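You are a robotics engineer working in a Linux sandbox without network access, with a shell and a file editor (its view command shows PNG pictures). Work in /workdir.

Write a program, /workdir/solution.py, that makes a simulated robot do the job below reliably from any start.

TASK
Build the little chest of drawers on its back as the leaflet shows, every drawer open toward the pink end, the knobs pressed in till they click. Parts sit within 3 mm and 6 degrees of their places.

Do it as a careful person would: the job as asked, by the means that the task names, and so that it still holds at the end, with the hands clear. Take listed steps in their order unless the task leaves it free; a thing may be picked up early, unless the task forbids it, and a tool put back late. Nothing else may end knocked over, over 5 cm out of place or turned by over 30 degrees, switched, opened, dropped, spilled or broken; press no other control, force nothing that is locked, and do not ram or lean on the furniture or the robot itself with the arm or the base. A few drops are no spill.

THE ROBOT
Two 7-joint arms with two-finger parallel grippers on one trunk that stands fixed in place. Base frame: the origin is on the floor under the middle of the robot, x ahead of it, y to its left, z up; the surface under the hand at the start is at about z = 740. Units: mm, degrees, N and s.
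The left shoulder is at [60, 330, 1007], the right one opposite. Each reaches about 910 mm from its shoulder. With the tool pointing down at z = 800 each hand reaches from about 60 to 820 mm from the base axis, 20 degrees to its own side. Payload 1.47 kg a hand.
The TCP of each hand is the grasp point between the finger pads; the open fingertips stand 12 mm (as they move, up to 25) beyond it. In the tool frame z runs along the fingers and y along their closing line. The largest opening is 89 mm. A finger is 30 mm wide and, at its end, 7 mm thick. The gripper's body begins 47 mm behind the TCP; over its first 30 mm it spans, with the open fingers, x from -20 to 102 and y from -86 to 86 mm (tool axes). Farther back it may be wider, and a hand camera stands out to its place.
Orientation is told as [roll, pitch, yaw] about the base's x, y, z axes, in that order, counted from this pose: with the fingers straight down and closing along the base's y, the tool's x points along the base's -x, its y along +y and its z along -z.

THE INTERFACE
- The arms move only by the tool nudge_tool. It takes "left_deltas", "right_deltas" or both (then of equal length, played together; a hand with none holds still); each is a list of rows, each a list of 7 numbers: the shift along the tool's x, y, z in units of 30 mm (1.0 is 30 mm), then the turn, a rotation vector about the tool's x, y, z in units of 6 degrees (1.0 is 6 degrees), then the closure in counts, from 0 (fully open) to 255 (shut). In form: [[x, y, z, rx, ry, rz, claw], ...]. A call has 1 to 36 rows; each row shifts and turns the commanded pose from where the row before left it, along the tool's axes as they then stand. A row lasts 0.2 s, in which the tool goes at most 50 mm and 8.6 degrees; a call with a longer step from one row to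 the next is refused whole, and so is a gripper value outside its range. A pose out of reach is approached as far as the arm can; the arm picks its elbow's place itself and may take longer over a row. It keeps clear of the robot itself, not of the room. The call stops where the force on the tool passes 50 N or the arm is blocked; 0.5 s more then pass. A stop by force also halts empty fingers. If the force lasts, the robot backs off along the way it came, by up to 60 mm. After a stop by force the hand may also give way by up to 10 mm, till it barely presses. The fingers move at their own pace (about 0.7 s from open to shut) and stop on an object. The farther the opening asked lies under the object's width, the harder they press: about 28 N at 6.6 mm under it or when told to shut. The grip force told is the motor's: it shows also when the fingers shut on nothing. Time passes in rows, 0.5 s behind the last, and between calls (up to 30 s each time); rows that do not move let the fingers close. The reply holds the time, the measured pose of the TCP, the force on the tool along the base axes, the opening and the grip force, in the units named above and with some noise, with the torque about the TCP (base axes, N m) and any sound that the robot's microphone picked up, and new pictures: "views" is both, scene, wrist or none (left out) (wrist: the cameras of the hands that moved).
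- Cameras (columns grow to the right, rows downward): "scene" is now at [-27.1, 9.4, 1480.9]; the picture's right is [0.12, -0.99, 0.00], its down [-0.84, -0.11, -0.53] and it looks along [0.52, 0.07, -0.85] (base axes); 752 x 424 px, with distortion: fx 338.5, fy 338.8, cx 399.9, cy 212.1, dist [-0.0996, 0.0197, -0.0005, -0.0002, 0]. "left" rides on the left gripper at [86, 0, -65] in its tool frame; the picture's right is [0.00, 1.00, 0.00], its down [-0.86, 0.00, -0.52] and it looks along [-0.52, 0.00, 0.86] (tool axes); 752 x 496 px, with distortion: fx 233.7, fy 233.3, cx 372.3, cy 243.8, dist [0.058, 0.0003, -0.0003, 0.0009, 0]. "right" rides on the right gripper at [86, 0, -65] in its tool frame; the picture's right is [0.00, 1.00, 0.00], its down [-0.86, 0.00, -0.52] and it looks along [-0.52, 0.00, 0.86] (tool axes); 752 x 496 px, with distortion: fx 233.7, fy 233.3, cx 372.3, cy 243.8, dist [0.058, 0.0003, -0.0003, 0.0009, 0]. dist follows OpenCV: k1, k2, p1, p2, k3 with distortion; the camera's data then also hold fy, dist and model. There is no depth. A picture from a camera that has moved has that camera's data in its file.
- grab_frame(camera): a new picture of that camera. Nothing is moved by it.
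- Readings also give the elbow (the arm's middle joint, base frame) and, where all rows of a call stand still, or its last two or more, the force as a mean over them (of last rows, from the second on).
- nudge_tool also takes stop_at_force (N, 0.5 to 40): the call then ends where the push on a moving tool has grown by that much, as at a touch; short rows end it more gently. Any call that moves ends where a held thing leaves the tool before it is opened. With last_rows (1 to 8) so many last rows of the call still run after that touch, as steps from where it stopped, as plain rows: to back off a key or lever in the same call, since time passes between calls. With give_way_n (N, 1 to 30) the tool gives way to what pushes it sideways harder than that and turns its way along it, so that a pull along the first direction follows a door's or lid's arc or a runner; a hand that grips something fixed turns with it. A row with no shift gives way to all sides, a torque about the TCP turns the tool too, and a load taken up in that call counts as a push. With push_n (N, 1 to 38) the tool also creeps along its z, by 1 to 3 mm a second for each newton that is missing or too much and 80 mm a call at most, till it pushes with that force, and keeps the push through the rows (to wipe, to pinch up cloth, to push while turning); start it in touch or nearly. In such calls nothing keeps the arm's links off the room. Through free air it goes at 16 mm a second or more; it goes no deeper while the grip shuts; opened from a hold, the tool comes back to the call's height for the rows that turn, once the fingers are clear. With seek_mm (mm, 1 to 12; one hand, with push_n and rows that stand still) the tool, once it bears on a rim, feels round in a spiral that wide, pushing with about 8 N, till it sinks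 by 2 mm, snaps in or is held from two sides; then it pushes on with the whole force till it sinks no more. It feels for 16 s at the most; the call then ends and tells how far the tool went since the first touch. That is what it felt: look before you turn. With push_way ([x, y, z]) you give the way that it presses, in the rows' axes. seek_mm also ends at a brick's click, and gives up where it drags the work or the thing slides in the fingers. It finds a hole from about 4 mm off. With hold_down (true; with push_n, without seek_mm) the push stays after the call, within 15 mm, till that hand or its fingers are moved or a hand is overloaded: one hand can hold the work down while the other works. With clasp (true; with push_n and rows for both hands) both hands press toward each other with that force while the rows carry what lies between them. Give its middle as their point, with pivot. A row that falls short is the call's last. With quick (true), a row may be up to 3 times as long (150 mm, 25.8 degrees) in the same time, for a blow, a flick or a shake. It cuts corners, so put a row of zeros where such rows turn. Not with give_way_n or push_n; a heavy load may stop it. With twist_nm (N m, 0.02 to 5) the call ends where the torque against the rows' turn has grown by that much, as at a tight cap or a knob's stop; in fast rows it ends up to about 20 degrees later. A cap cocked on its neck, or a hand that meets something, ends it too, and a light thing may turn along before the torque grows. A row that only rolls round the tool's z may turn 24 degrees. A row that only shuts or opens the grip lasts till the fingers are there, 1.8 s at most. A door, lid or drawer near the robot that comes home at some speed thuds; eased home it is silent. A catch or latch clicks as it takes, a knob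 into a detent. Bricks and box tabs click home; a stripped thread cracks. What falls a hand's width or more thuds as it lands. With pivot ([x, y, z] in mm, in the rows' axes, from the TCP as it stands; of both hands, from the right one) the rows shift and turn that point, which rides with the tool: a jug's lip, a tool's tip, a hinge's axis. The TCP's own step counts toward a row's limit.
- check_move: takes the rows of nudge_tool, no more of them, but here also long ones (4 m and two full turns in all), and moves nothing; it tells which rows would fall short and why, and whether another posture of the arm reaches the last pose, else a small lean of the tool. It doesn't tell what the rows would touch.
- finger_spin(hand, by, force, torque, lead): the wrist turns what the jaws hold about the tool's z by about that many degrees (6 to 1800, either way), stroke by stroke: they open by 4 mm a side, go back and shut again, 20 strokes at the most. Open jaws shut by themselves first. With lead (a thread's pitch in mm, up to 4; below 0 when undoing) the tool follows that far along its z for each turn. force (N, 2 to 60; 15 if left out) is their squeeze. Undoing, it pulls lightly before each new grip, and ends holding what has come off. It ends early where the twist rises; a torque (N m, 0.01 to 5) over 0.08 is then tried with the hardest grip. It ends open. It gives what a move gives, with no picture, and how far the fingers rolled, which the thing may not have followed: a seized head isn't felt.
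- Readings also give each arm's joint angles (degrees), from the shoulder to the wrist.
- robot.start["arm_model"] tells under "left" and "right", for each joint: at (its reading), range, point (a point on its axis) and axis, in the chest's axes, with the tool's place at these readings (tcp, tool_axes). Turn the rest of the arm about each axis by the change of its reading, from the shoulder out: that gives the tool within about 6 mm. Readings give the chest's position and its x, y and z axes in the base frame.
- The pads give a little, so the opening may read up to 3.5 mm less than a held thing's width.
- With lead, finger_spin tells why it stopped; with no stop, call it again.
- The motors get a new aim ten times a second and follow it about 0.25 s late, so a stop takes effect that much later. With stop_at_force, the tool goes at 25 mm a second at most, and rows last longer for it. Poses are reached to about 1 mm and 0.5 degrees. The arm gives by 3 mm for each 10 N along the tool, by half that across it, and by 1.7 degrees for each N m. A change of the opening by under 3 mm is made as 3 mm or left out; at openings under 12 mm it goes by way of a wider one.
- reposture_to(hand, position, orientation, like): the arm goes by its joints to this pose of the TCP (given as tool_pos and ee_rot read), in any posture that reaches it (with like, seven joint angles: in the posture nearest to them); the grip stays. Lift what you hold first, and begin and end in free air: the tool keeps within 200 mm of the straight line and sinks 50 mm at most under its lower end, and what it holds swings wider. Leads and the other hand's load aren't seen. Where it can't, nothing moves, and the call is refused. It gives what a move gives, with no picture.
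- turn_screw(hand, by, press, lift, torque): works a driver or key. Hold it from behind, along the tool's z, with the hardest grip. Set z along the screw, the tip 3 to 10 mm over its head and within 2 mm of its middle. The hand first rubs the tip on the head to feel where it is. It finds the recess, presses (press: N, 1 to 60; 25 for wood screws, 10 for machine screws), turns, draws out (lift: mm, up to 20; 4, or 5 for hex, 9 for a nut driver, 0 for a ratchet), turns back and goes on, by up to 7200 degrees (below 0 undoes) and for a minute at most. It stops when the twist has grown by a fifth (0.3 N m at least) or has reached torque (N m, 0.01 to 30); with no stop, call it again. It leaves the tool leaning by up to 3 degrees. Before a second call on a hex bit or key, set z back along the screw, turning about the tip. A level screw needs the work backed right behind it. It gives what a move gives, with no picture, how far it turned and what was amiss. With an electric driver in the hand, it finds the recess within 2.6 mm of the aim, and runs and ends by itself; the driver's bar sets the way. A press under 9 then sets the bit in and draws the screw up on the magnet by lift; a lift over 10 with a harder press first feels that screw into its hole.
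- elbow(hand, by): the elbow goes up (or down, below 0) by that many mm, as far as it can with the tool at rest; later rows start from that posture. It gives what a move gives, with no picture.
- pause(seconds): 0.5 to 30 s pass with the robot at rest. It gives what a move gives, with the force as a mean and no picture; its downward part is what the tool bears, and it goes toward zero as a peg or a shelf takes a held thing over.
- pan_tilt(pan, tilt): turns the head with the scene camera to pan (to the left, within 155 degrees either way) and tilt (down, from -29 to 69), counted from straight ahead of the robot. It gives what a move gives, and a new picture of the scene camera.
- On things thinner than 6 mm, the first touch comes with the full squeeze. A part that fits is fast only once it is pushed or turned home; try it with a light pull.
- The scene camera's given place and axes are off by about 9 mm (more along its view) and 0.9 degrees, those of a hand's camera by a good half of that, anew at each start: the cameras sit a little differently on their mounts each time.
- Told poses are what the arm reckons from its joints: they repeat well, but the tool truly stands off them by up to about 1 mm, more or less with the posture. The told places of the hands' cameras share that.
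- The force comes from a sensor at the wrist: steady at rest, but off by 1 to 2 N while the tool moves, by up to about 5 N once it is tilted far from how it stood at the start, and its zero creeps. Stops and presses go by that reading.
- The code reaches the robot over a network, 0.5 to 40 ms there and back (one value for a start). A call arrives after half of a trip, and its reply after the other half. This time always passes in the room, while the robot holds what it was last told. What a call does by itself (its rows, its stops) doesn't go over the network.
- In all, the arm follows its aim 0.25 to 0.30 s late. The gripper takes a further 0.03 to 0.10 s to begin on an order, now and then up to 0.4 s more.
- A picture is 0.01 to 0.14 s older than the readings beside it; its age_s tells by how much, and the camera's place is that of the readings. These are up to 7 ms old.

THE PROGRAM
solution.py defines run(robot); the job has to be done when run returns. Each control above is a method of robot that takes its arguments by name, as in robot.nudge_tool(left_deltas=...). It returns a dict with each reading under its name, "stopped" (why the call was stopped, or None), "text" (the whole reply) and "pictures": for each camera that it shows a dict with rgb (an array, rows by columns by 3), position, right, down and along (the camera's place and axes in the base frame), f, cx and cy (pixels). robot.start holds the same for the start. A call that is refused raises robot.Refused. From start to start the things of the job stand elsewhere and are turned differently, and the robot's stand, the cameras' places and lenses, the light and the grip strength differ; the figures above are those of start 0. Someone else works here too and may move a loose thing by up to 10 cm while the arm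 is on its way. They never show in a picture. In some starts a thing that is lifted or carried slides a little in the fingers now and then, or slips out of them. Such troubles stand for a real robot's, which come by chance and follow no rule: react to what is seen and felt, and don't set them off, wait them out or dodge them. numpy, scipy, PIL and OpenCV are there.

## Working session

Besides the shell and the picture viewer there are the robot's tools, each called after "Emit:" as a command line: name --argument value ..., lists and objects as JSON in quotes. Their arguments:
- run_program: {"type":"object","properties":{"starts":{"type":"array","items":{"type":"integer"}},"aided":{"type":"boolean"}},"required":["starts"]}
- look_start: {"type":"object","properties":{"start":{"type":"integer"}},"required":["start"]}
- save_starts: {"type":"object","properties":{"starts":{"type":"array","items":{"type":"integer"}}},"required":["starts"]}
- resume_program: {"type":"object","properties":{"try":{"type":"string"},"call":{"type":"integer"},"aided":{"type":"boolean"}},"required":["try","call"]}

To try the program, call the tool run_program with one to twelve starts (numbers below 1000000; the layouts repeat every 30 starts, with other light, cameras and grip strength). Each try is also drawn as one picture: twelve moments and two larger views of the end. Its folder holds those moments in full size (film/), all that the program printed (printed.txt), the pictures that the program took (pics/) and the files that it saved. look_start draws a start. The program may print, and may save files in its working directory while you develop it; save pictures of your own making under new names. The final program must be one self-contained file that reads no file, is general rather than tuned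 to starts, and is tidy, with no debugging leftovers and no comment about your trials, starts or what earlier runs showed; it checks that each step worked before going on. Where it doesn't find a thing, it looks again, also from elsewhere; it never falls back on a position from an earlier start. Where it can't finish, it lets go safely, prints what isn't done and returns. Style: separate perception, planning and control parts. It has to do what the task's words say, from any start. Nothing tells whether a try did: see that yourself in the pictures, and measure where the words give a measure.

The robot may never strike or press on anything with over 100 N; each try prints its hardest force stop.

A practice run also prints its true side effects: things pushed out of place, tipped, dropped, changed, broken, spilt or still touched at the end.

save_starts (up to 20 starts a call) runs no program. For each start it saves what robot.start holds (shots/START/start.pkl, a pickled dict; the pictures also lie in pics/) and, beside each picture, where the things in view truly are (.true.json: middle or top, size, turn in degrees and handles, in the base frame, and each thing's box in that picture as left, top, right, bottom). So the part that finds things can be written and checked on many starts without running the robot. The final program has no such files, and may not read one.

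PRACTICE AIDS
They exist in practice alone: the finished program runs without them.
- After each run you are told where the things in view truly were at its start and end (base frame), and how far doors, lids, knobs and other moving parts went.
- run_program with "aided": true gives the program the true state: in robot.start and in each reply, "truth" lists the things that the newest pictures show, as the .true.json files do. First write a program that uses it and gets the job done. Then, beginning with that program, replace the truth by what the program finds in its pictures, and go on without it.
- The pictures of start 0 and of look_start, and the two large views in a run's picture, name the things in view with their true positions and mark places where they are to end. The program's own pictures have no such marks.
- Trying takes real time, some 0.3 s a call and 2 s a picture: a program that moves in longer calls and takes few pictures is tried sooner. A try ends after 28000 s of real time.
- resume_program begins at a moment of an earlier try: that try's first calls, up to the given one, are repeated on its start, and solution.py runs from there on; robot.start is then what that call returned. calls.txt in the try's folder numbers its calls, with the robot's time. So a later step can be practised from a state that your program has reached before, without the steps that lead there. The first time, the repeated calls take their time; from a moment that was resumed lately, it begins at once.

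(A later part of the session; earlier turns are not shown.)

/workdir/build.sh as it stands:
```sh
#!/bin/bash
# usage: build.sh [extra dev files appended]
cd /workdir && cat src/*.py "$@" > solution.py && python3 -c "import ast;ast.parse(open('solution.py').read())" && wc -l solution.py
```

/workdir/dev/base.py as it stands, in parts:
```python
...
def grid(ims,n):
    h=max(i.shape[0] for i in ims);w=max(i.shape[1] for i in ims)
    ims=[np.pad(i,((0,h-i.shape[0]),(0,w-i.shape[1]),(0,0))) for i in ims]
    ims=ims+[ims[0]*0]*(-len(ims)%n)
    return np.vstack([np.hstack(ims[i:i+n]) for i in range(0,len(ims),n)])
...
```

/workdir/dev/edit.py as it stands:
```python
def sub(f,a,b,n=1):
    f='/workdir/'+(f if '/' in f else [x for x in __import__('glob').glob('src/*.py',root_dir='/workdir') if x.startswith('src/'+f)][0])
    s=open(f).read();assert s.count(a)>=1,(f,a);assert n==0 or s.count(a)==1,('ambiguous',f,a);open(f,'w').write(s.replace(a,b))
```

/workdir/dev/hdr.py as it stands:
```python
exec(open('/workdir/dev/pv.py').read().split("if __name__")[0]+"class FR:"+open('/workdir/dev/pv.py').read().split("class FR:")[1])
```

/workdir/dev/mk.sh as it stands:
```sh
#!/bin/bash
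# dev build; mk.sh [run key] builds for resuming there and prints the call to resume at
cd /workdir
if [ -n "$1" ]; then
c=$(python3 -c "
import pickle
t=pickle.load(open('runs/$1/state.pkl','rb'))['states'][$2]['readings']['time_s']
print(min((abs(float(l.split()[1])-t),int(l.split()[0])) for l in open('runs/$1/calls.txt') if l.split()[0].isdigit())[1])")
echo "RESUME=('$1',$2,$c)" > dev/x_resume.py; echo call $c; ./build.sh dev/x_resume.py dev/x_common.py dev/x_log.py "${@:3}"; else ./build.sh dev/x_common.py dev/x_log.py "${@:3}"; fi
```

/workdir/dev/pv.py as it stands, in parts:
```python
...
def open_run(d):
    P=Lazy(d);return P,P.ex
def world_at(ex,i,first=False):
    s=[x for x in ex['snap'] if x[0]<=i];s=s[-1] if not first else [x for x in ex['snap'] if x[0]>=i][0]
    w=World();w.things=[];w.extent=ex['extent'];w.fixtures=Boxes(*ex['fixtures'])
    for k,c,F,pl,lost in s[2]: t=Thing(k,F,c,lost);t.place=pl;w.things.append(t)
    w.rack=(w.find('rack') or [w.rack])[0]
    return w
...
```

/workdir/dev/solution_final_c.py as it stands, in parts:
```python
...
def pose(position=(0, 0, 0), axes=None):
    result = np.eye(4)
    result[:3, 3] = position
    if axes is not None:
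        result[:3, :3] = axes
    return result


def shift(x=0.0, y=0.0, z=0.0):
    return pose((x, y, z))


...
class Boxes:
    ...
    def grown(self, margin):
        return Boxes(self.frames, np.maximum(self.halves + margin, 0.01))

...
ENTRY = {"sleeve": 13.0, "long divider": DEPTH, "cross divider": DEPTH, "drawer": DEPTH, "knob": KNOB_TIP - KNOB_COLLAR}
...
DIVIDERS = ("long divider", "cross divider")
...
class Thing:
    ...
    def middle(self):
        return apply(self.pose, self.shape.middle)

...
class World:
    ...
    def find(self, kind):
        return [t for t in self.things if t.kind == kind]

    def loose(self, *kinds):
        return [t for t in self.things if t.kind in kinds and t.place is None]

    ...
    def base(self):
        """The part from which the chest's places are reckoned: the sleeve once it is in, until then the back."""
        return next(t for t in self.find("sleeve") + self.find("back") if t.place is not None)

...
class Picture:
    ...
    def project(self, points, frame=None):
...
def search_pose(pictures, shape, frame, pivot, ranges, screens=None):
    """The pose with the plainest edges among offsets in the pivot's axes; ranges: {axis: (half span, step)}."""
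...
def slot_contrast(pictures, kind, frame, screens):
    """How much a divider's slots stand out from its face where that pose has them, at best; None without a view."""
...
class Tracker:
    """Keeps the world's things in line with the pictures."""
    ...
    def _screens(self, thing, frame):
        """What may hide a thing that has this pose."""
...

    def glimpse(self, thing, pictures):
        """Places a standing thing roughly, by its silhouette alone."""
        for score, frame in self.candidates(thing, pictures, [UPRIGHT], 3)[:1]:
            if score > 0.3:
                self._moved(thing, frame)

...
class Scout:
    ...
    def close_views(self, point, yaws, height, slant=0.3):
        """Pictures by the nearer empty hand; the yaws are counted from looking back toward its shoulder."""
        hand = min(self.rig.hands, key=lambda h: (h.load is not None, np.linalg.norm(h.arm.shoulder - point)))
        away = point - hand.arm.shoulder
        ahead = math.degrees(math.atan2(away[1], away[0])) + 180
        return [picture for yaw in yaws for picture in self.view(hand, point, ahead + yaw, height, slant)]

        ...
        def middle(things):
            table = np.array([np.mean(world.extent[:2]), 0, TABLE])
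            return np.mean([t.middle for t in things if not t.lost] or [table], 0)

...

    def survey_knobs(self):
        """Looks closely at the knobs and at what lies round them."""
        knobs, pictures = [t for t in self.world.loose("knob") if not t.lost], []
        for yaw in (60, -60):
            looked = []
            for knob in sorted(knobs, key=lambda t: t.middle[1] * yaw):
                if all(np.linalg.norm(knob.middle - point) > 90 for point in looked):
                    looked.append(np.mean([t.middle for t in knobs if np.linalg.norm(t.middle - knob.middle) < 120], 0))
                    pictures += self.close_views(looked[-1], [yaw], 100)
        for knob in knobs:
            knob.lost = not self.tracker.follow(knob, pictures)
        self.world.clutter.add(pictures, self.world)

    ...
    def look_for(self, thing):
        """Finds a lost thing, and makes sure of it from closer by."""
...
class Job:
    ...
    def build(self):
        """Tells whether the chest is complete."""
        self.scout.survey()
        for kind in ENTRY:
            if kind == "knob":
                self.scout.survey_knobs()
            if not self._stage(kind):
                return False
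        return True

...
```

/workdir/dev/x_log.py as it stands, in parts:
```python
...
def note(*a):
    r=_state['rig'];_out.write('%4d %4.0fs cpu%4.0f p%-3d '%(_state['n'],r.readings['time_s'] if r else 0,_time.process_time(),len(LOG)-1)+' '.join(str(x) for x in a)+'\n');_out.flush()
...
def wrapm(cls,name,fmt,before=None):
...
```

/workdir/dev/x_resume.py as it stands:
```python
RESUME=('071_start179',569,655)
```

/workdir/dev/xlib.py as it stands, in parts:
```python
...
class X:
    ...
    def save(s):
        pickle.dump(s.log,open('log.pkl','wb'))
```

Emit:
run_program --starts '[189,159,146,167,176,177,149,148,144,160]' --aided true

```text
start 189: the simulator could not run this start; take another

start 159: the program ran to its end; ended at 138 s after 74 calls; force stops 0; side effects: none; picture: runs/075_start159/film.png
truly, at the start (base frame, mm): gold chest back middle [552.0, 86.0, 748.0], turned -81.0 degrees; blue chest sleeve middle [499.0, 334.0, 770.0], turned 31.0 degrees; two-slot divider middle [639.0, 300.0, 776.0], turned -90.0 degrees; one-slot divider middle [676.0, 300.0, 776.0], turned -90.0 degrees; one-slot divider middle [712.0, 300.0, 776.0], turned -90.0 degrees; pink little drawer middle [390.0, -68.0, 770.0], turned 67.0 degrees; pink little drawer middle [517.0, -40.0, 770.0], turned -92.0 degrees; white little drawer middle [462.0, -130.0, 770.0], turned -71.0 degrees; white little drawer middle [543.0, -129.0, 770.0], turned -51.0 degrees; teal little drawer middle [469.0, -231.0, 770.0], turned -108.0 degrees; teal little drawer middle [582.0, -220.0, 770.0], turned 57.0 degrees; drawer knob middle [655.0, 200.0, 747.0], turned -154.0 degrees; drawer knob middle [625.0, -88.0, 747.0], turned 130.0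 degrees; drawer knob middle [617.0, -36.0, 747.0], turned -58.0 degrees; drawer knob middle [784.0, -193.0, 747.0], turned 157.0 degrees; drawer knob middle [600.0, -282.0, 747.0], turned 155.0 degrees
truly, at the end (base frame, mm): gold chest back middle [552.0, 86.0, 748.0], turned -81.0 degrees; blue chest sleeve middle [499.0, 334.0, 770.0], turned 31.0 degrees; two-slot divider middle [639.0, 300.0, 776.0], turned -90.0 degrees; one-slot divider middle [676.0, 300.0, 776.0], turned -90.0 degrees; one-slot divider middle [712.0, 300.0, 776.0], turned -90.0 degrees; pink little drawer middle [390.0, -68.0, 770.0], turned 67.0 degrees; pink little drawer middle [517.0, -40.0, 770.0], turned -92.0 degrees; white little drawer middle [462.0, -130.0, 770.0], turned -71.0 degrees; white little drawer middle [543.0, -129.0, 770.0], turned -51.0 degrees; teal little drawer middle [469.0, -231.0, 770.0], turned -108.0 degrees; teal little drawer middle [582.0, -220.0, 770.0], turned 57.0 degrees; drawer knob middle [655.0, 200.0, 747.0], turned -154.0 degrees; drawer knob middle [625.0, -88.0, 747.0], turned 130.0 degrees; drawer knob middle [617.0, -36.0, 747.0], turned -58.0 degrees; drawer knob middle [784.0, -193.0, 747.0], turned 157.0 degrees; drawer knob middle [600.0, -282.0, 747.0], turned 155.0 degrees
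Not built in: sleeve, pink drawer, pink drawer, teal drawer, teal drawer, white drawer, white drawer, long divider, cross divider, cross divider, knob, knob, knob, knob, knob, knob.

start 146: the program ran to its end; ended at 136 s after 57 calls; force stops 0; side effects: none; picture: runs/075_start146/film.png
truly, at the start (base frame, mm): gold chest back middle [493.0, 113.0, 748.0], turned 120.0 degrees; blue chest sleeve middle [390.0, 307.0, 770.0], turned -110.0 degrees; two-slot divider middle [539.0, 300.0, 776.0], turned -90.0 degrees; one-slot divider middle [576.0, 300.0, 776.0], turned -90.0 degrees; one-slot divider middle [612.0, 300.0, 776.0], turned -90.0 degrees; pink little drawer middle [356.0, -1.0, 770.0], turned 85.0 degrees; pink little drawer middle [447.0, -50.0, 770.0], turned -94.0 degrees; white little drawer middle [384.0, -136.0, 770.0], turned -43.0 degrees; white little drawer middle [458.0, -146.0, 770.0], turned -97.0 degrees; teal little drawer middle [350.0, -236.0, 770.0], turned 161.0 degrees; teal little drawer middle [462.0, -226.0, 770.0], turned -70.0 degrees; drawer knob middle [650.0, -285.0, 747.0], turned -63.0 degrees; drawer knob middle [543.0, -121.0, 747.0], turned 132.0 degrees; drawer knob middle [637.0, 19.0, 747.0], turned -102.0 degrees; drawer knob middle [505.0, -76.0, 747.0], turned -40.0 degrees; drawer knob middle [717.0, -228.0, 747.0], turned 74.0 degrees
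truly, at the end (base frame, mm): gold chest back middle [493.0, 113.0, 748.0], turned 120.0 degrees; blue chest sleeve middle [390.0, 307.0, 770.0], turned -110.0 degrees; two-slot divider middle [539.0, 300.0, 776.0], turned -90.0 degrees; one-slot divider middle [576.0, 300.0, 776.0], turned -90.0 degrees; one-slot divider middle [612.0, 300.0, 776.0], turned -90.0 degrees; pink little drawer middle [356.0, -1.0, 770.0], turned 85.0 degrees; pink little drawer middle [447.0, -50.0, 770.0], turned -94.0 degrees; white little drawer middle [384.0, -136.0, 770.0], turned -43.0 degrees; white little drawer middle [458.0, -146.0, 770.0], turned -97.0 degrees; teal little drawer middle [350.0, -236.0, 770.0], turned 161.0 degrees; teal little drawer middle [462.0, -226.0, 770.0], turned -70.0 degrees; drawer knob middle [650.0, -285.0, 747.0], turned -63.0 degrees; drawer knob middle [543.0, -121.0, 747.0], turned 132.0 degrees; drawer knob middle [637.0, 19.0, 747.0], turned -102.0 degrees; drawer knob middle [505.0, -76.0, 747.0], turned -40.0 degrees; drawer knob middle [717.0, -228.0, 747.0], turned 74.0 degrees
Not built in: sleeve, pink drawer, pink drawer, teal drawer, teal drawer, white drawer, white drawer, long divider, cross divider, cross divider, knob, knob, knob, knob, knob, knob.

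start 167: the simulator could not run this start; take another

start 176: the program ran to its end; ended at 107 s after 51 calls; force stops 0; side effects: none; picture: runs/075_start176/film.png
truly, at the start (base frame, mm): gold chest back middle [493.0, 113.0, 748.0], turned 120.0 degrees; blue chest sleeve middle [390.0, 307.0, 770.0], turned -110.0 degrees; two-slot divider middle [539.0, 300.0, 776.0], turned -90.0 degrees; one-slot divider middle [576.0, 300.0, 776.0], turned -90.0 degrees; one-slot divider middle [612.0, 300.0, 776.0], turned -90.0 degrees; pink little drawer middle [356.0, -1.0, 770.0], turned 85.0 degrees; pink little drawer middle [447.0, -50.0, 770.0], turned -94.0 degrees; white little drawer middle [384.0, -136.0, 770.0], turned -43.0 degrees; white little drawer middle [458.0, -146.0, 770.0], turned -97.0 degrees; teal little drawer middle [350.0, -236.0, 770.0], turned 161.0 degrees; teal little drawer middle [462.0, -226.0, 770.0], turned -70.0 degrees; drawer knob middle [650.0, -285.0, 747.0], turned -63.0 degrees; drawer knob middle [543.0, -121.0, 747.0], turned 132.0 degrees; drawer knob middle [637.0, 19.0, 747.0], turned -102.0 degrees; drawer knob middle [505.0, -76.0, 747.0], turned -40.0 degrees; drawer knob middle [717.0, -228.0, 747.0], turned 74.0 degrees
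truly, at the end (base frame, mm): gold chest back middle [493.0, 113.0, 748.0], turned 120.0 degrees; blue chest sleeve middle [390.0, 307.0, 770.0], turned -110.0 degrees; two-slot divider middle [539.0, 300.0, 776.0], turned -90.0 degrees; one-slot divider middle [576.0, 300.0, 776.0], turned -90.0 degrees; one-slot divider middle [612.0, 300.0, 776.0], turned -90.0 degrees; pink little drawer middle [356.0, -1.0, 770.0], turned 85.0 degrees; pink little drawer middle [447.0, -50.0, 770.0], turned -94.0 degrees; white little drawer middle [384.0, -136.0, 770.0], turned -43.0 degrees; white little drawer middle [458.0, -146.0, 770.0], turned -97.0 degrees; teal little drawer middle [350.0, -236.0, 770.0], turned 161.0 degrees; teal little drawer middle [462.0, -226.0, 770.0], turned -70.0 degrees; drawer knob middle [650.0, -285.0, 747.0], turned -63.0 degrees; drawer knob middle [543.0, -121.0, 747.0], turned 132.0 degrees; drawer knob middle [637.0, 19.0, 747.0], turned -102.0 degrees; drawer knob middle [505.0, -76.0, 747.0], turned -40.0 degrees; drawer knob middle [717.0, -228.0, 747.0], turned 74.0 degrees
Not built in: sleeve, pink drawer, pink drawer, teal drawer, teal drawer, white drawer, white drawer, long divider, cross divider, cross divider, knob, knob, knob, knob, knob, knob.

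start 177: the simulator could not run this start; take another

start 149: the program ran to its end; ended at 94 s after 47 calls; force stops 0; side effects: none; picture: runs/075_start149/film.png
truly, at the start (base frame, mm): gold chest back middle [692.0, 191.0, 748.0], turned 2.0 degrees; blue chest sleeve middle [488.0, 244.0, 770.0], turned -161.0 degrees; two-slot divider middle [639.0, 400.0, 776.0], turned -90.0 degrees; one-slot divider middle [676.0, 400.0, 776.0], turned -90.0 degrees; one-slot divider middle [712.0, 400.0, 776.0], turned -90.0 degrees; pink little drawer middle [455.0, 76.0, 770.0], turned 94.0 degrees; pink little drawer middle [535.0, 46.0, 770.0], turned -98.0 degrees; white little drawer middle [425.0, -20.0, 770.0], turned 34.0 degrees; white little drawer middle [566.0, -34.0, 770.0], turned 14.0 degrees; teal little drawer middle [470.0, -165.0, 770.0], turned 30.0 degrees; teal little drawer middle [557.0, -158.0, 770.0], turned -78.0 degrees; drawer knob middle [630.0, -12.0, 747.0], turned 120.0 degrees; drawer knob middle [596.0, 217.0, 747.0], turned 86.0 degrees; drawer knob middle [634.0, 28.0, 747.0], turned -156.0 degrees; drawer knob middle [716.0, -205.0, 747.0], turned -169.0 degrees; drawer knob middle [606.0, -84.0, 747.0], turned 2.0 degrees
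truly, at the end (base frame, mm): gold chest back middle [692.0, 191.0, 748.0], turned 2.0 degrees; blue chest sleeve middle [488.0, 244.0, 770.0], turned -161.0 degrees; two-slot divider middle [639.0, 400.0, 776.0], turned -90.0 degrees; one-slot divider middle [676.0, 400.0, 776.0], turned -90.0 degrees; one-slot divider middle [712.0, 400.0, 776.0], turned -90.0 degrees; pink little drawer middle [455.0, 76.0, 770.0], turned 94.0 degrees; pink little drawer middle [535.0, 46.0, 770.0], turned -98.0 degrees; white little drawer middle [425.0, -20.0, 770.0], turned 34.0 degrees; white little drawer middle [566.0, -34.0, 770.0], turned 14.0 degrees; teal little drawer middle [470.0, -165.0, 770.0], turned 30.0 degrees; teal little drawer middle [557.0, -158.0, 770.0], turned -78.0 degrees; drawer knob middle [596.0, 217.0, 747.0], turned 86.0 degrees; drawer knob middle [634.0, 28.0, 747.0], turned -156.0 degrees; drawer knob middle [716.0, -205.0, 747.0], turned -169.0 degrees; drawer knob middle [606.0, -84.0, 747.0], turned 2.0 degrees; drawer knob middle [597.0, 45.0, 747.0], turned -101.0 degrees
Not built in: sleeve, pink drawer, pink drawer, teal drawer, teal drawer, white drawer, white drawer, long divider, cross divider, cross divider, knob, knob, knob, knob, knob, knob.

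start 148: the program ran to its end; ended at 107 s after 54 calls; force stops 0; side effects: none; picture: runs/075_start148/film.png
truly, at the start (base frame, mm): gold chest back middle [519.0, 102.0, 748.0], turned -91.0 degrees; blue chest sleeve middle [380.0, 327.0, 770.0], turned 163.0 degrees; two-slot divider middle [539.0, 300.0, 776.0], turned -90.0 degrees; one-slot divider middle [576.0, 300.0, 776.0], turned -90.0 degrees; one-slot divider middle [612.0, 300.0, 776.0], turned -90.0 degrees; pink little drawer middle [360.0, -35.0, 770.0], turned -52.0 degrees; pink little drawer middle [475.0, -45.0, 770.0], turned 45.0 degrees; white little drawer middle [401.0, -181.0, 770.0], turned -107.0 degrees; white little drawer middle [480.0, -143.0, 770.0], turned -92.0 degrees; teal little drawer middle [311.0, -168.0, 770.0], turned 164.0 degrees; teal little drawer middle [534.0, -269.0, 770.0], turned -3.0 degrees; drawer knob middle [637.0, -76.0, 747.0], turned 56.0 degrees; drawer knob middle [585.0, 206.0, 747.0], turned -174.0 degrees; drawer knob middle [492.0, 223.0, 747.0], turned -5.0 degrees; drawer knob middle [394.0, 109.0, 747.0], turned -1.0 degrees; drawer knob middle [368.0, -251.0, 747.0], turned -24.0 degrees
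truly, at the end (base frame, mm): gold chest back middle [519.0, 102.0, 748.0], turned -91.0 degrees; blue chest sleeve middle [380.0, 327.0, 770.0], turned 163.0 degrees; two-slot divider middle [539.0, 300.0, 776.0], turned -90.0 degrees; one-slot divider middle [576.0, 300.0, 776.0], turned -90.0 degrees; one-slot divider middle [612.0, 300.0, 776.0], turned -90.0 degrees; pink little drawer middle [360.0, -35.0, 770.0], turned -52.0 degrees; pink little drawer middle [475.0, -45.0, 770.0], turned 45.0 degrees; white little drawer middle [401.0, -181.0, 770.0], turned -107.0 degrees; white little drawer middle [480.0, -143.0, 770.0], turned -92.0 degrees; teal little drawer middle [311.0, -168.0, 770.0], turned 164.0 degrees; teal little drawer middle [534.0, -269.0, 770.0], turned -3.0 degrees; drawer knob middle [637.0, -76.0, 747.0], turned 56.0 degrees; drawer knob middle [585.0, 206.0, 747.0], turned -174.0 degrees; drawer knob middle [492.0, 223.0, 747.0], turned -5.0 degrees; drawer knob middle [394.0, 109.0, 747.0], turned -1.0 degrees; drawer knob middle [368.0, -251.0, 747.0], turned -24.0 degrees
Not built in: sleeve, pink drawer, pink drawer, teal drawer, teal drawer, white drawer, white drawer, long divider, cross divider, cross divider, knob, knob, knob, knob, knob, knob.

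start 144: the program ran to its end; ended at 125 s after 56 calls; force stops 0; side effects: none; picture: runs/075_start144/film.png
truly, at the start (base frame, mm): gold chest back middle [540.0, 118.0, 748.0], turned -18.0 degrees; blue chest sleeve middle [464.0, 305.0, 770.0], turned 167.0 degrees; two-slot divider middle [589.0, 300.0, 776.0], turned -90.0 degrees; one-slot divider middle [626.0, 300.0, 776.0], turned -90.0 degrees; one-slot divider middle [662.0, 300.0, 776.0], turned -90.0 degrees; pink little drawer middle [360.0, 26.0, 770.0], turned -94.0 degrees; pink little drawer middle [435.0, -17.0, 770.0], turned -86.0 degrees; white little drawer middle [526.0, -27.0, 770.0], turned -3.0 degrees; white little drawer middle [529.0, -131.0, 770.0], turned -106.0 degrees; teal little drawer middle [392.0, -171.0, 770.0], turned 135.0 degrees; teal little drawer middle [479.0, -213.0, 770.0], turned -72.0 degrees; drawer knob middle [593.0, -160.0, 747.0], turned 156.0 degrees; drawer knob middle [586.0, -210.0, 747.0], turned 139.0 degrees; drawer knob middle [613.0, -283.0, 747.0], turned -116.0 degrees; drawer knob middle [734.0, -139.0, 747.0], turned -139.0 degrees; drawer knob middle [610.0, -31.0, 747.0], turned 144.0 degrees
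truly, at the end (base frame, mm): gold chest back middle [540.0, 118.0, 748.0], turned -18.0 degrees; blue chest sleeve middle [464.0, 305.0, 770.0], turned 167.0 degrees; two-slot divider middle [589.0, 300.0, 776.0], turned -90.0 degrees; one-slot divider middle [626.0, 300.0, 776.0], turned -90.0 degrees; one-slot divider middle [662.0, 300.0, 776.0], turned -90.0 degrees; pink little drawer middle [360.0, 26.0, 770.0], turned -94.0 degrees; pink little drawer middle [435.0, -17.0, 770.0], turned -86.0 degrees; white little drawer middle [526.0, -27.0, 770.0], turned -3.0 degrees; white little drawer middle [529.0, -131.0, 770.0], turned -106.0 degrees; teal little drawer middle [392.0, -171.0, 770.0], turned 135.0 degrees; teal little drawer middle [479.0, -213.0, 770.0], turned -72.0 degrees; drawer knob middle [593.0, -160.0, 747.0], turned 156.0 degrees; drawer knob middle [586.0, -210.0, 747.0], turned 139.0 degrees; drawer knob middle [613.0, -283.0, 747.0], turned -116.0 degrees; drawer knob middle [734.0, -139.0, 747.0], turned -139.0 degrees; drawer knob middle [610.0, -31.0, 747.0], turned 144.0 degrees
Not built in: sleeve, pink drawer, pink drawer, teal drawer, teal drawer, white drawer, white drawer, long divider, cross divider, cross divider, knob, knob, knob, knob, knob, knob.

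start 160: the program ran to its end; ended at 101 s after 50 calls; force stops 0; side effects: none; picture: runs/075_start160/film.png
truly, at the start (base frame, mm): gold chest back middle [550.0, 167.0, 748.0], turned -30.0 degrees; blue chest sleeve middle [476.0, 391.0, 770.0], turned 64.0 degrees; two-slot divider middle [589.0, 350.0, 776.0], turned -90.0 degrees; one-slot divider middle [626.0, 350.0, 776.0], turned -90.0 degrees; one-slot divider middle [662.0, 350.0, 776.0], turned -90.0 degrees; pink little drawer middle [373.0, 48.0, 770.0], turned -109.0 degrees; pink little drawer middle [455.0, 8.0, 770.0], turned -87.0 degrees; white little drawer middle [531.0, 18.0, 770.0], turned -88.0 degrees; white little drawer middle [478.0, -90.0, 770.0], turned -81.0 degrees; teal little drawer middle [417.0, -218.0, 770.0], turned 72.0 degrees; teal little drawer middle [560.0, -173.0, 770.0], turned 179.0 degrees; drawer knob middle [544.0, -86.0, 747.0], turned -65.0 degrees; drawer knob middle [589.0, -2.0, 747.0], turned 166.0 degrees; drawer knob middle [669.0, 139.0, 747.0], turned -78.0 degrees; drawer knob middle [745.0, -190.0, 747.0], turned -1.0 degrees; drawer knob middle [820.0, -85.0, 747.0], turned -14.0 degrees
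truly, at the end (base frame, mm): gold chest back middle [550.0, 167.0, 748.0], turned -30.0 degrees; blue chest sleeve middle [476.0, 391.0, 770.0], turned 64.0 degrees; two-slot divider middle [589.0, 350.0, 776.0], turned -90.0 degrees; one-slot divider middle [626.0, 350.0, 776.0], turned -90.0 degrees; one-slot divider middle [662.0, 350.0, 776.0], turned -90.0 degrees; pink little drawer middle [373.0, 48.0, 770.0], turned -109.0 degrees; pink little drawer middle [455.0, 8.0, 770.0], turned -87.0 degrees; white little drawer middle [531.0, 18.0, 770.0], turned -88.0 degrees; white little drawer middle [478.0, -90.0, 770.0], turned -81.0 degrees; teal little drawer middle [417.0, -218.0, 770.0], turned 72.0 degrees; teal little drawer middle [560.0, -173.0, 770.0], turned 179.0 degrees; drawer knob middle [544.0, -86.0, 747.0], turned -65.0 degrees; drawer knob middle [589.0, -2.0, 747.0], turned 166.0 degrees; drawer knob middle [669.0, 139.0, 747.0], turned -78.0 degrees; drawer knob middle [745.0, -190.0, 747.0], turned -1.0 degrees; drawer knob middle [820.0, -85.0, 747.0], turned -14.0 degrees
Not built in: sleeve, pink drawer, pink drawer, teal drawer, teal drawer, white drawer, white drawer, long divider, cross divider, cross divider, knob, knob, knob, knob, knob, knob.
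```

```bash
cd /workdir && ./build.sh; pgrep -af "dev/r1" ; ls -d runs/075*; grep -h "RACK\|VIEW" runs/075*/dev.txt | sed 's/array//g' | cut -c1-140; cat > dev/r2.py <<'E'
exec(open('/workdir/dev/hdr.py').read())
ims=[]
for d in sorted(glob.glob('runs/075_*')):
    if not os.path.exists(d+'/log.pkl'): continue
    P,ex=open_run(d);w=world_at(ex,len(P));t=Tracker(w)
    ids=[int(x) for x in re.findall(r'VIEW \S+ \[\((\d+)',open(d+'/dev.txt').read())]
    B=sorted(w.loose(*DIVIDERS),key=lambda b:b.middle[0]);print(d,[b.kind[0] for b in B])
    for i in ids:
        p=P[i]
        print('  ',i,[round(float(max(slot_contrast([p],'long divider',b.pose@shift(x),t._screens(b,b.pose).grown(1)) or 0 for x in (-8,-4,0,4,8))),2) for b in B])
        u=p.project(B[1].middle[None])[0];ims.append(cv2.getRectSubPix(p.rgb,(220,170),(float(u[0]),float(u[1]))))
vt.save('v/a.png',grid(ims,8))
E
python3 dev/r2.py
```

```text
3083 solution.py
runs/075_start144
runs/075_start146
runs/075_start148
runs/075_start149
runs/075_start159
runs/075_start160
runs/075_start167
runs/075_start176
runs/075_start177
runs/075_start189
  35   70s cpu  70 p14  RACK False [626.54 300.15 750.  ] 89.96369600756897
  44   99s cpu  73 p15  VIEW 0 [(15, ([500., 301., 950.]), ([-127.,    1.,  200.]))]
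  49  110s cpu  73 p16  VIEW 35 [(16, ([522., 228., 951.]), ([-104.,  -72.,  201.]))]
  53  119s cpu  73 p17  VIEW -35 [(17, ([523., 374., 950.]), ([-104.,   74.,  200.]))]
  56  125s cpu  73 p18  VIEW 180 [(18, ([753., 300., 950.]), ([127.,  -0., 200.]))]
  32   59s cpu  68 p14  RACK False [576.88 299.78 750.  ] 90.83166893749619
  42  109s cpu  73 p15  VIEW 0 [(15, ([446., 298., 946.]), ([-131.,   -2.,  196.]))]
  48  121s cpu  74 p16  VIEW 35 [(16, ([471., 222., 946.]), ([-106.,  -77.,  196.]))]
  52  131s cpu  74 p17  VIEW -35 [(17, ([469., 373., 946.]), ([-108.,   73.,  196.]))]
  55  136s cpu  74 p18  VIEW 180 [(18, ([707., 302., 946.]), ([130.,   2., 196.]))]
  33   58s cpu  66 p14  RACK False [577.2  300.27 750.  ] 89.82133057842753
  41   79s cpu  70 p15  VIEW 0 [(15, ([454., 299., 945.]), ([-123.,   -1.,  195.]))]
  47   91s cpu  70 p16  VIEW 35 [(16, ([477., 229., 945.]), ([-100.,  -71.,  195.]))]
  51  101s cpu  70 p17  VIEW -35 [(17, ([476., 370., 945.]), ([-102.,   70.,  195.]))]
  54  107s cpu  70 p18  VIEW 180 [(18, ([701., 301., 945.]), ([123.,   1., 195.]))]
  29   55s cpu  69 p14  RACK False [675.9  399.19 750.  ] 89.85601480717986
  35   68s cpu  69 p15  VIEW 0 [(15, ([551., 401., 944.]), ([-125.,    2.,  194.]))]
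  40   79s cpu  69 p16  VIEW 35 [(16, ([573., 328., 945.]), ([-103.,  -71.,  195.]))]
  44   88s cpu  69 p17  VIEW -35 [(17, ([574., 472., 944.]), ([-102.,   73.,  194.]))]
  47   94s cpu  69 p18  VIEW 180 [(18, ([801., 398., 944.]), ([125.,  -2., 194.]))]
  51   91s cpu  70 p15  RACK False [676.04 300.23 750.  ] 90.00744459671124
  60  111s cpu  73 p16  VIEW 0 [(16, ([549., 299., 953.]), ([-127.,   -1.,  203.]))]
  66  123s cpu  73 p17  VIEW 35 [(17, ([573., 226., 954.]), ([-103.,  -74.,  204.]))]
  70  132s cpu  73 p18  VIEW -35 [(18, ([572., 372., 954.]), ([-104.,   72.,  204.]))]
  73  138s cpu  73 p19  VIEW 180 [(19, ([803., 301., 953.]), ([127.,   1., 203.]))]
  31   59s cpu  67 p14  RACK False [625.91 349.57 750.  ] 89.85247928375779
  37   73s cpu  67 p15  VIEW 0 [(15, ([510., 353., 940.]), ([-116.,    4.,  190.]))]
  43   86s cpu  67 p16  VIEW 35 [(16, ([529., 286., 940.]), ([-97., -64., 190.]))]
  47   95s cpu  67 p17  VIEW -35 [(17, ([533., 419., 939.]), ([-93.,  70., 189.]))]
  50  101s cpu  67 p18  VIEW 180 [(18, ([742., 345., 940.]), ([116.,  -4., 190.]))]
  31   58s cpu  66 p14  RACK False [576.13 299.97 750.  ] 90.03935385507548
  39   81s cpu  71 p15  VIEW 0 [(15, ([450., 297., 940.]), ([-126.,   -3.,  190.]))]
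  44   92s cpu  71 p16  VIEW 35 [(16, ([475., 225., 940.]), ([-101.,  -75.,  190.]))]
  48  101s cpu  71 p17  VIEW -35 [(17, ([471., 369., 940.]), ([-105.,   69.,  190.]))]
  51  107s cpu  71 p18  VIEW 180 [(18, ([702., 304., 940.]), ([126.,   4., 190.]))]
runs/075_start144 ['l', 'c', 'c']
   15 [1.55, 0.03, 0.04]
   16 [0.94, 0.03, 0.05]
   17 [0.99, 0.04, 0.04]
   18 [0.36, 0.04, 0.03]
runs/075_start146 ['l', 'c', 'c']
   15 [1.89, 0.04, 0.01]
   16 [1.03, 0.05, 0.02]
   17 [1.28, 0.03, 0.03]
   18 [0.34, 0.02, 0.01]
runs/075_start148 ['l', 'c', 'c']
   15 [1.61, 0.04, 0.02]
   16 [0.67, 0.06, 0.02]
   17 [0.97, 0.04, 0.04]
   18 [0.55, 0.02, 0.01]
runs/075_start149 ['l', 'c', 'c']
   15 [1.77, 0.04, 0.01]
   16 [0.76, 0.02, 0.02]
   17 [1.23, 0.07, 0.03]
   18 [0.73, 0.03, 0.01]
runs/075_start159 ['c', 'c', 'l']
   16 [1.49, 0.03, 0.01]
   17 [0.63, 0.03, 0.05]
   18 [1.02, 0.04, 0.04]
   19 [0.5, 0.02, 0.01]
runs/075_start160 ['l', 'c', 'c']
   15 [1.62, 0.02, 0.02]
   16 [0.92, 0.04, 0.03]
   17 [0.96, 0.07, 0.03]
   18 [1.94, 0.03, 0.03]
runs/075_start176 ['l', 'c', 'c']
   15 [1.92, 0.01, 0.01]
   16 [0.73, 0.03, 0.03]
   17 [1.21, 0.04, 0.04]
   18 [0.39, 0.01, 0.01]
```

View /workdir/v/a.png

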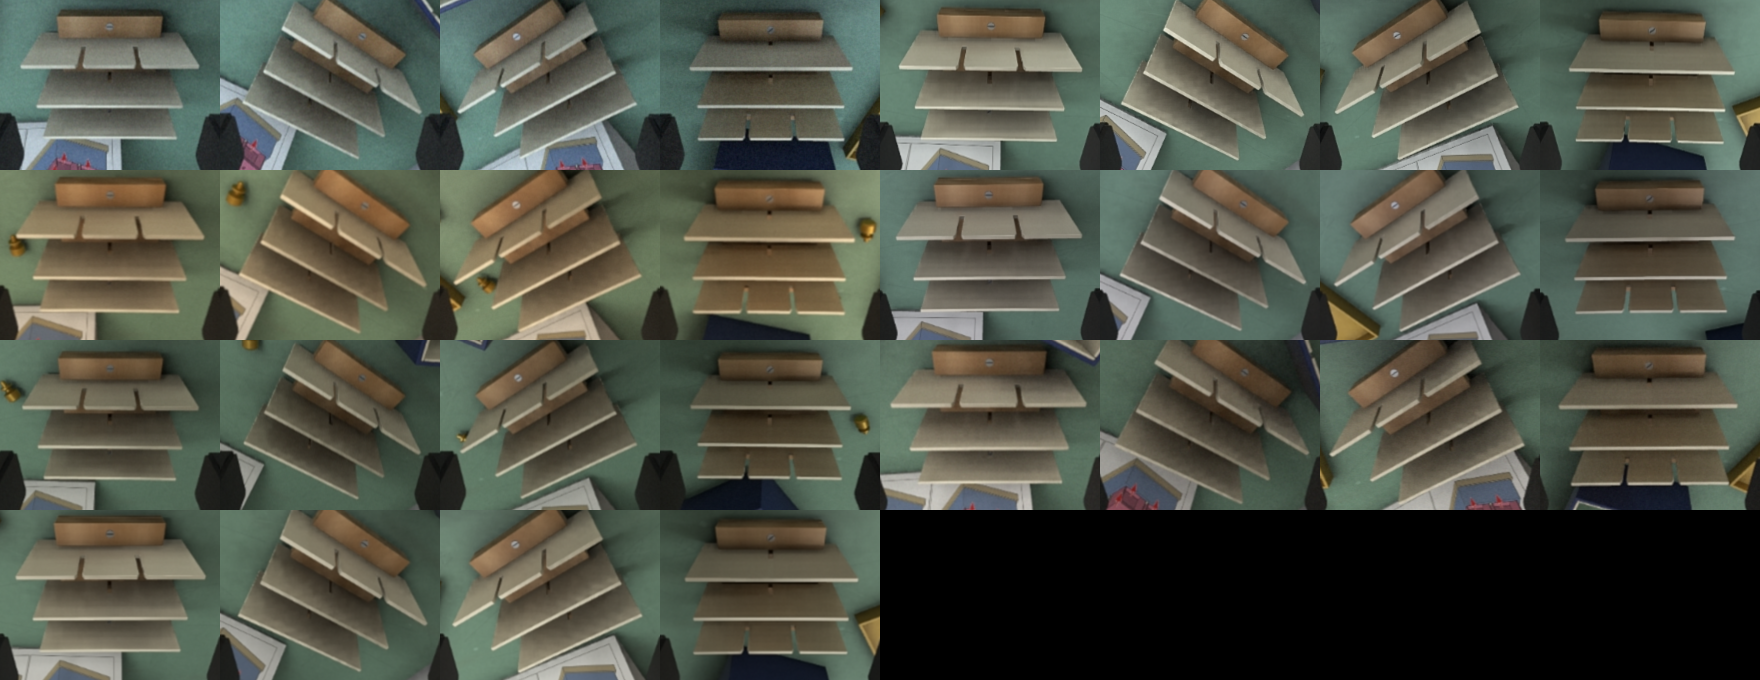

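```bash
cd /workdir && python3 - <<'E'
exec(open('/workdir/dev/edit.py').read())
sub('45','''    def glimpse(self, thing, pictures):''','''    def tell_apart(self, boards, pictures):
        """Makes the board with slots in its upper half the long divider. Tells whether just one plainly has them."""
        contrasts = [max(slot_contrast(pictures, "long divider", t.pose @ shift(x), self._screens(t, t.pose).grown(1))
                         or 0 for x in range(-8, 9, 4)) for t in boards]
        second, best = sorted(contrasts)[-2:]
        if best < 0.1 + 2 * second:
            return False
        slotted, long_divider = boards[int(np.argmax(contrasts))], self.world.find("long divider")[0]
        if slotted is not long_divider:
            slotted.pose, long_divider.pose = long_divider.pose, slotted.pose
            for board in (slotted, long_divider):
                board.pose = search_pose(pictures, board.shape, board.pose, board.pose, {0: (12, 0.5)},
                                         self._screens(board, board.pose))
        return True

    def glimpse(self, thing, pictures):''')
sub('80','''    def survey_knobs(self):''','''    def survey_rack(self):
        """Looks at the faces of the boards in the rack, until their slots tell which is the long divider."""
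        boards, pictures = self.world.loose(*DIVIDERS), []
        if self.world.rack.lost:
            with contextlib.suppress(Failed):
                self.look_for(boards[0])
        for yaw in () if self.world.rack.lost else (0, 180, 90, -90):
            pictures += self.close_views(self.world.rack.middle, [yaw], 140, 0.7)
            if self.tracker.tell_apart(boards, pictures):
                return

    def survey_knobs(self):''')
sub('90','''        for kind in ENTRY:
            if kind == "knob":
''','''        for kind in ENTRY:
            if kind == "long divider":
                self.scout.survey_rack()
            if kind == "knob":
''')
E
cat > dev/r3.py <<'E'
exec(open('/workdir/dev/hdr.py').read())
for d in sorted(glob.glob('runs/075_*')):
    if not os.path.exists(d+'/log.pkl'): continue
    P,ex=open_run(d)
    ids=[int(x) for x in re.findall(r'VIEW \S+ \[\((\d+)',open(d+'/dev.txt').read())]
    for i in (ids[0],ids[-1]):
      for wrong,off in ((0,0),(1,8),(2,-7)):
        w=world_at(ex,len(P));t=Tracker(w);B=w.loose(*DIVIDERS);F=sorted([b.pose for b in B],key=lambda f:f[0,3]);F[0],F[wrong]=F[wrong]@shift(off),F[0]@shift(-off*.6)
        for b,f in zip(B,F): b.pose=f
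        print(d[-8:],i,wrong,t.tell_apart(B,[P[i]]),[b.middle[:2].round(1) for b in B])
E
python3 dev/r3.py | sed 's/array//g'
```

```text
start144 15 0 True [([589.8, 300. ]), ([627.1, 300.5]), ([662.7, 300. ])]
start144 15 1 True [([589.8, 300.2]), ([627.1, 300. ]), ([662.7, 300. ])]
start144 15 2 True [([589.8, 300.2]), ([627.1, 300.5]), ([662.7, 300.5])]
start144 18 0 True [([589.8, 300. ]), ([627.1, 300.5]), ([662.7, 300. ])]
start144 18 1 True [([589.8, 300.2]), ([627.1, 300. ]), ([662.7, 300. ])]
start144 18 2 True [([589.8, 299.7]), ([627.1, 300.5]), ([662.7, 300. ])]
start146 15 0 True [([540. , 299.4]), ([576.8, 300. ]), ([613.8, 300. ])]
start146 15 1 True [([540. , 299.6]), ([576.8, 300. ]), ([613.8, 300. ])]
start146 15 2 True [([540. , 299.1]), ([576.8, 300. ]), ([613.8, 300. ])]
start146 18 0 True [([540. , 299.4]), ([576.8, 300. ]), ([613.8, 300. ])]
start146 18 1 True [([540. , 299.6]), ([576.8, 299. ]), ([613.8, 300. ])]
start146 18 2 True [([540. , 300.1]), ([576.8, 300. ]), ([613.8, 299.5])]
start148 15 0 True [([539.6, 300.4]), ([577.5, 300.3]), ([614.5, 300.1])]
start148 15 1 True [([539.6, 300.1]), ([577.5, 299.8]), ([614.5, 300.1])]
start148 15 2 True [([539.6, 300.1]), ([577.5, 300.3]), ([614.5, 300.1])]
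start148 18 0 True [([539.6, 300.4]), ([577.5, 300.3]), ([614.5, 300.1])]
start148 18 1 True [([539.6, 301.6]), ([577.5, 300.8]), ([614.5, 300.1])]
start148 18 2 True [([539.6, 301.6]), ([577.5, 300.3]), ([614.5, 301.1])]
start149 15 0 True [([638.9, 398.8]), ([676.7, 399.7]), ([712.1, 399.1])]
start149 15 1 True [([638.9, 399. ]), ([676.7, 399.2]), ([712.1, 399.1])]
start149 15 2 True [([638.9, 399. ]), ([676.7, 399.7]), ([712.1, 399.1])]
start149 18 0 True [([638.9, 398.8]), ([676.7, 399.7]), ([712.1, 399.1])]
start149 18 1 True [([638.9, 399.5]), ([676.7, 399.2]), ([712.1, 399.1])]
start149 18 2 True [([638.9, 399.5]), ([676.7, 399.7]), ([712.1, 399.1])]
start159 16 0 True [([639.7, 295.2]), ([676.1, 300. ]), ([712.3, 305.5])]
start159 16 1 True [([639.7, 299.9]), ([676.1, 299.5]), ([712.3, 305.5])]
start159 16 2 True [([639.7, 299.9]), ([676.1, 300. ]), ([712.3, 300. ])]
start159 19 0 True [([639.7, 295.2]), ([676.1, 300. ]), ([712.3, 305.5])]
start159 19 1 True [([639.8, 300.4]), ([676.1, 300.5]), ([712.3, 305.5])]
start159 19 2 True [([639.8, 300.4]), ([676.1, 300. ]), ([712.3, 300.5])]
start160 15 0 True [([589.2, 349.6]), ([626.5, 349.7]), ([662. , 349.4])]
start160 15 1 True [([589.2, 349.8]), ([626.5, 349.7]), ([662. , 349.4])]
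start160 15 2 True [([589.2, 349.8]), ([626.5, 349.7]), ([662. , 349.4])]
start160 18 0 True [([589.2, 349.6]), ([626.5, 349.7]), ([662. , 349.4])]
start160 18 1 True [([589.2, 349.8]), ([626.5, 349.7]), ([662. , 349.4])]
start160 18 2 True [([589.2, 349.8]), ([626.5, 349.7]), ([662. , 349.4])]
start176 15 0 True [([539.6, 299.8]), ([576.9, 300.3]), ([611.9, 299.8])]
start176 15 1 True [([539.6, 300. ]), ([576.9, 300.3]), ([611.9, 299.8])]
start176 15 2 True [([539.6, 300. ]), ([576.9, 300.3]), ([611.9, 300.3])]
start176 18 0 True [([539.6, 299.8]), ([576.9, 300.3]), ([611.9, 299.8])]
start176 18 1 True [([539.6, 300. ]), ([576.9, 299.8]), ([611.9, 299.8])]
start176 18 2 True [([539.6, 300. ]), ([576.9, 300.3]), ([611.9, 299.8])]
```

```bash
cd /workdir && python3 - <<'E'
exec(open('/workdir/dev/edit.py').read())
sub('45','''        if slotted is not long_divider:
            slotted.pose, long_divider.pose = long_divider.pose, slotted.pose
            for board in (slotted, long_divider):
                board.pose = search_pose(pictures, board.shape, board.pose, board.pose, {0: (12, 0.5)},
                                         self._screens(board, board.pose))
''','''        slotted.pose, long_divider.pose = long_divider.pose, slotted.pose
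        for board in boards:
            screens = self._screens(board, board.pose)
            board.pose = search_pose(pictures, board.shape, board.pose, board.pose, {0: (12, 0.5)}, screens)
''')
sub('80','''        if self.world.rack.lost:
            with contextlib''','''        if self.world.rack.lost:
            for board in boards:
                board.lost = True
            with contextlib''')
E
python3 dev/r3.py | sed 's/array//g' | grep "159\|148"; cat dev/x_stop.py; cat > dev/x_rack.py <<'E'
STOP_AFTER='cross divider'
wrapm(Tracker,'tell_apart',lambda s,r,b,t,p:f'APART {r} {b} {[x.middle.round(1) for x in t]}',lambda s,t,p:[x.middle.round() for x in t])
_sir=Tracker.seek_in_rack
def _sir1(self,d,p):
    if not _state.get('once') and self.world.base.middle[1]>120: _state['once']=1;note('RACK HIDDEN');return False
    r=_sir(self,d,p);note('RACKSEEK',r,len(d));return r
Tracker.seek_in_rack=_sir1
E
dev/mk.sh "" "" dev/x_rack.py
```

```text
start148 15 0 True [([539.6, 299.9]), ([577.5, 299.8]), ([614.5, 300.1])]
start148 15 1 True [([539.6, 300.1]), ([577.5, 299.8]), ([614.5, 300.1])]
start148 15 2 True [([539.6, 300.1]), ([577.5, 299.8]), ([614.5, 300.1])]
start148 18 0 True [([539.6, 301.4]), ([577.5, 300.8]), ([614.5, 301.1])]
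start148 18 1 True [([539.6, 301.6]), ([577.5, 300.8]), ([614.5, 301.1])]
start148 18 2 True [([539.6, 301.6]), ([577.5, 300.8]), ([614.5, 301.1])]
start159 16 0 True [([639.7, 299.7]), ([676.1, 300. ]), ([712.3, 300. ])]
start159 16 1 True [([639.7, 299.9]), ([676.1, 299.5]), ([712.3, 300. ])]
start159 16 2 True [([639.7, 299.9]), ([676.1, 300. ]), ([712.3, 300. ])]
start159 19 0 True [([639.7, 300.2]), ([676.1, 300.5]), ([712.3, 300.5])]
start159 19 1 True [([639.8, 300.4]), ([676.1, 300.5]), ([712.3, 300.5])]
start159 19 2 True [([639.8, 300.4]), ([676.1, 300.5]), ([712.3, 300.5])]
STOP_AFTER='sleeve'
3289 solution.py
```

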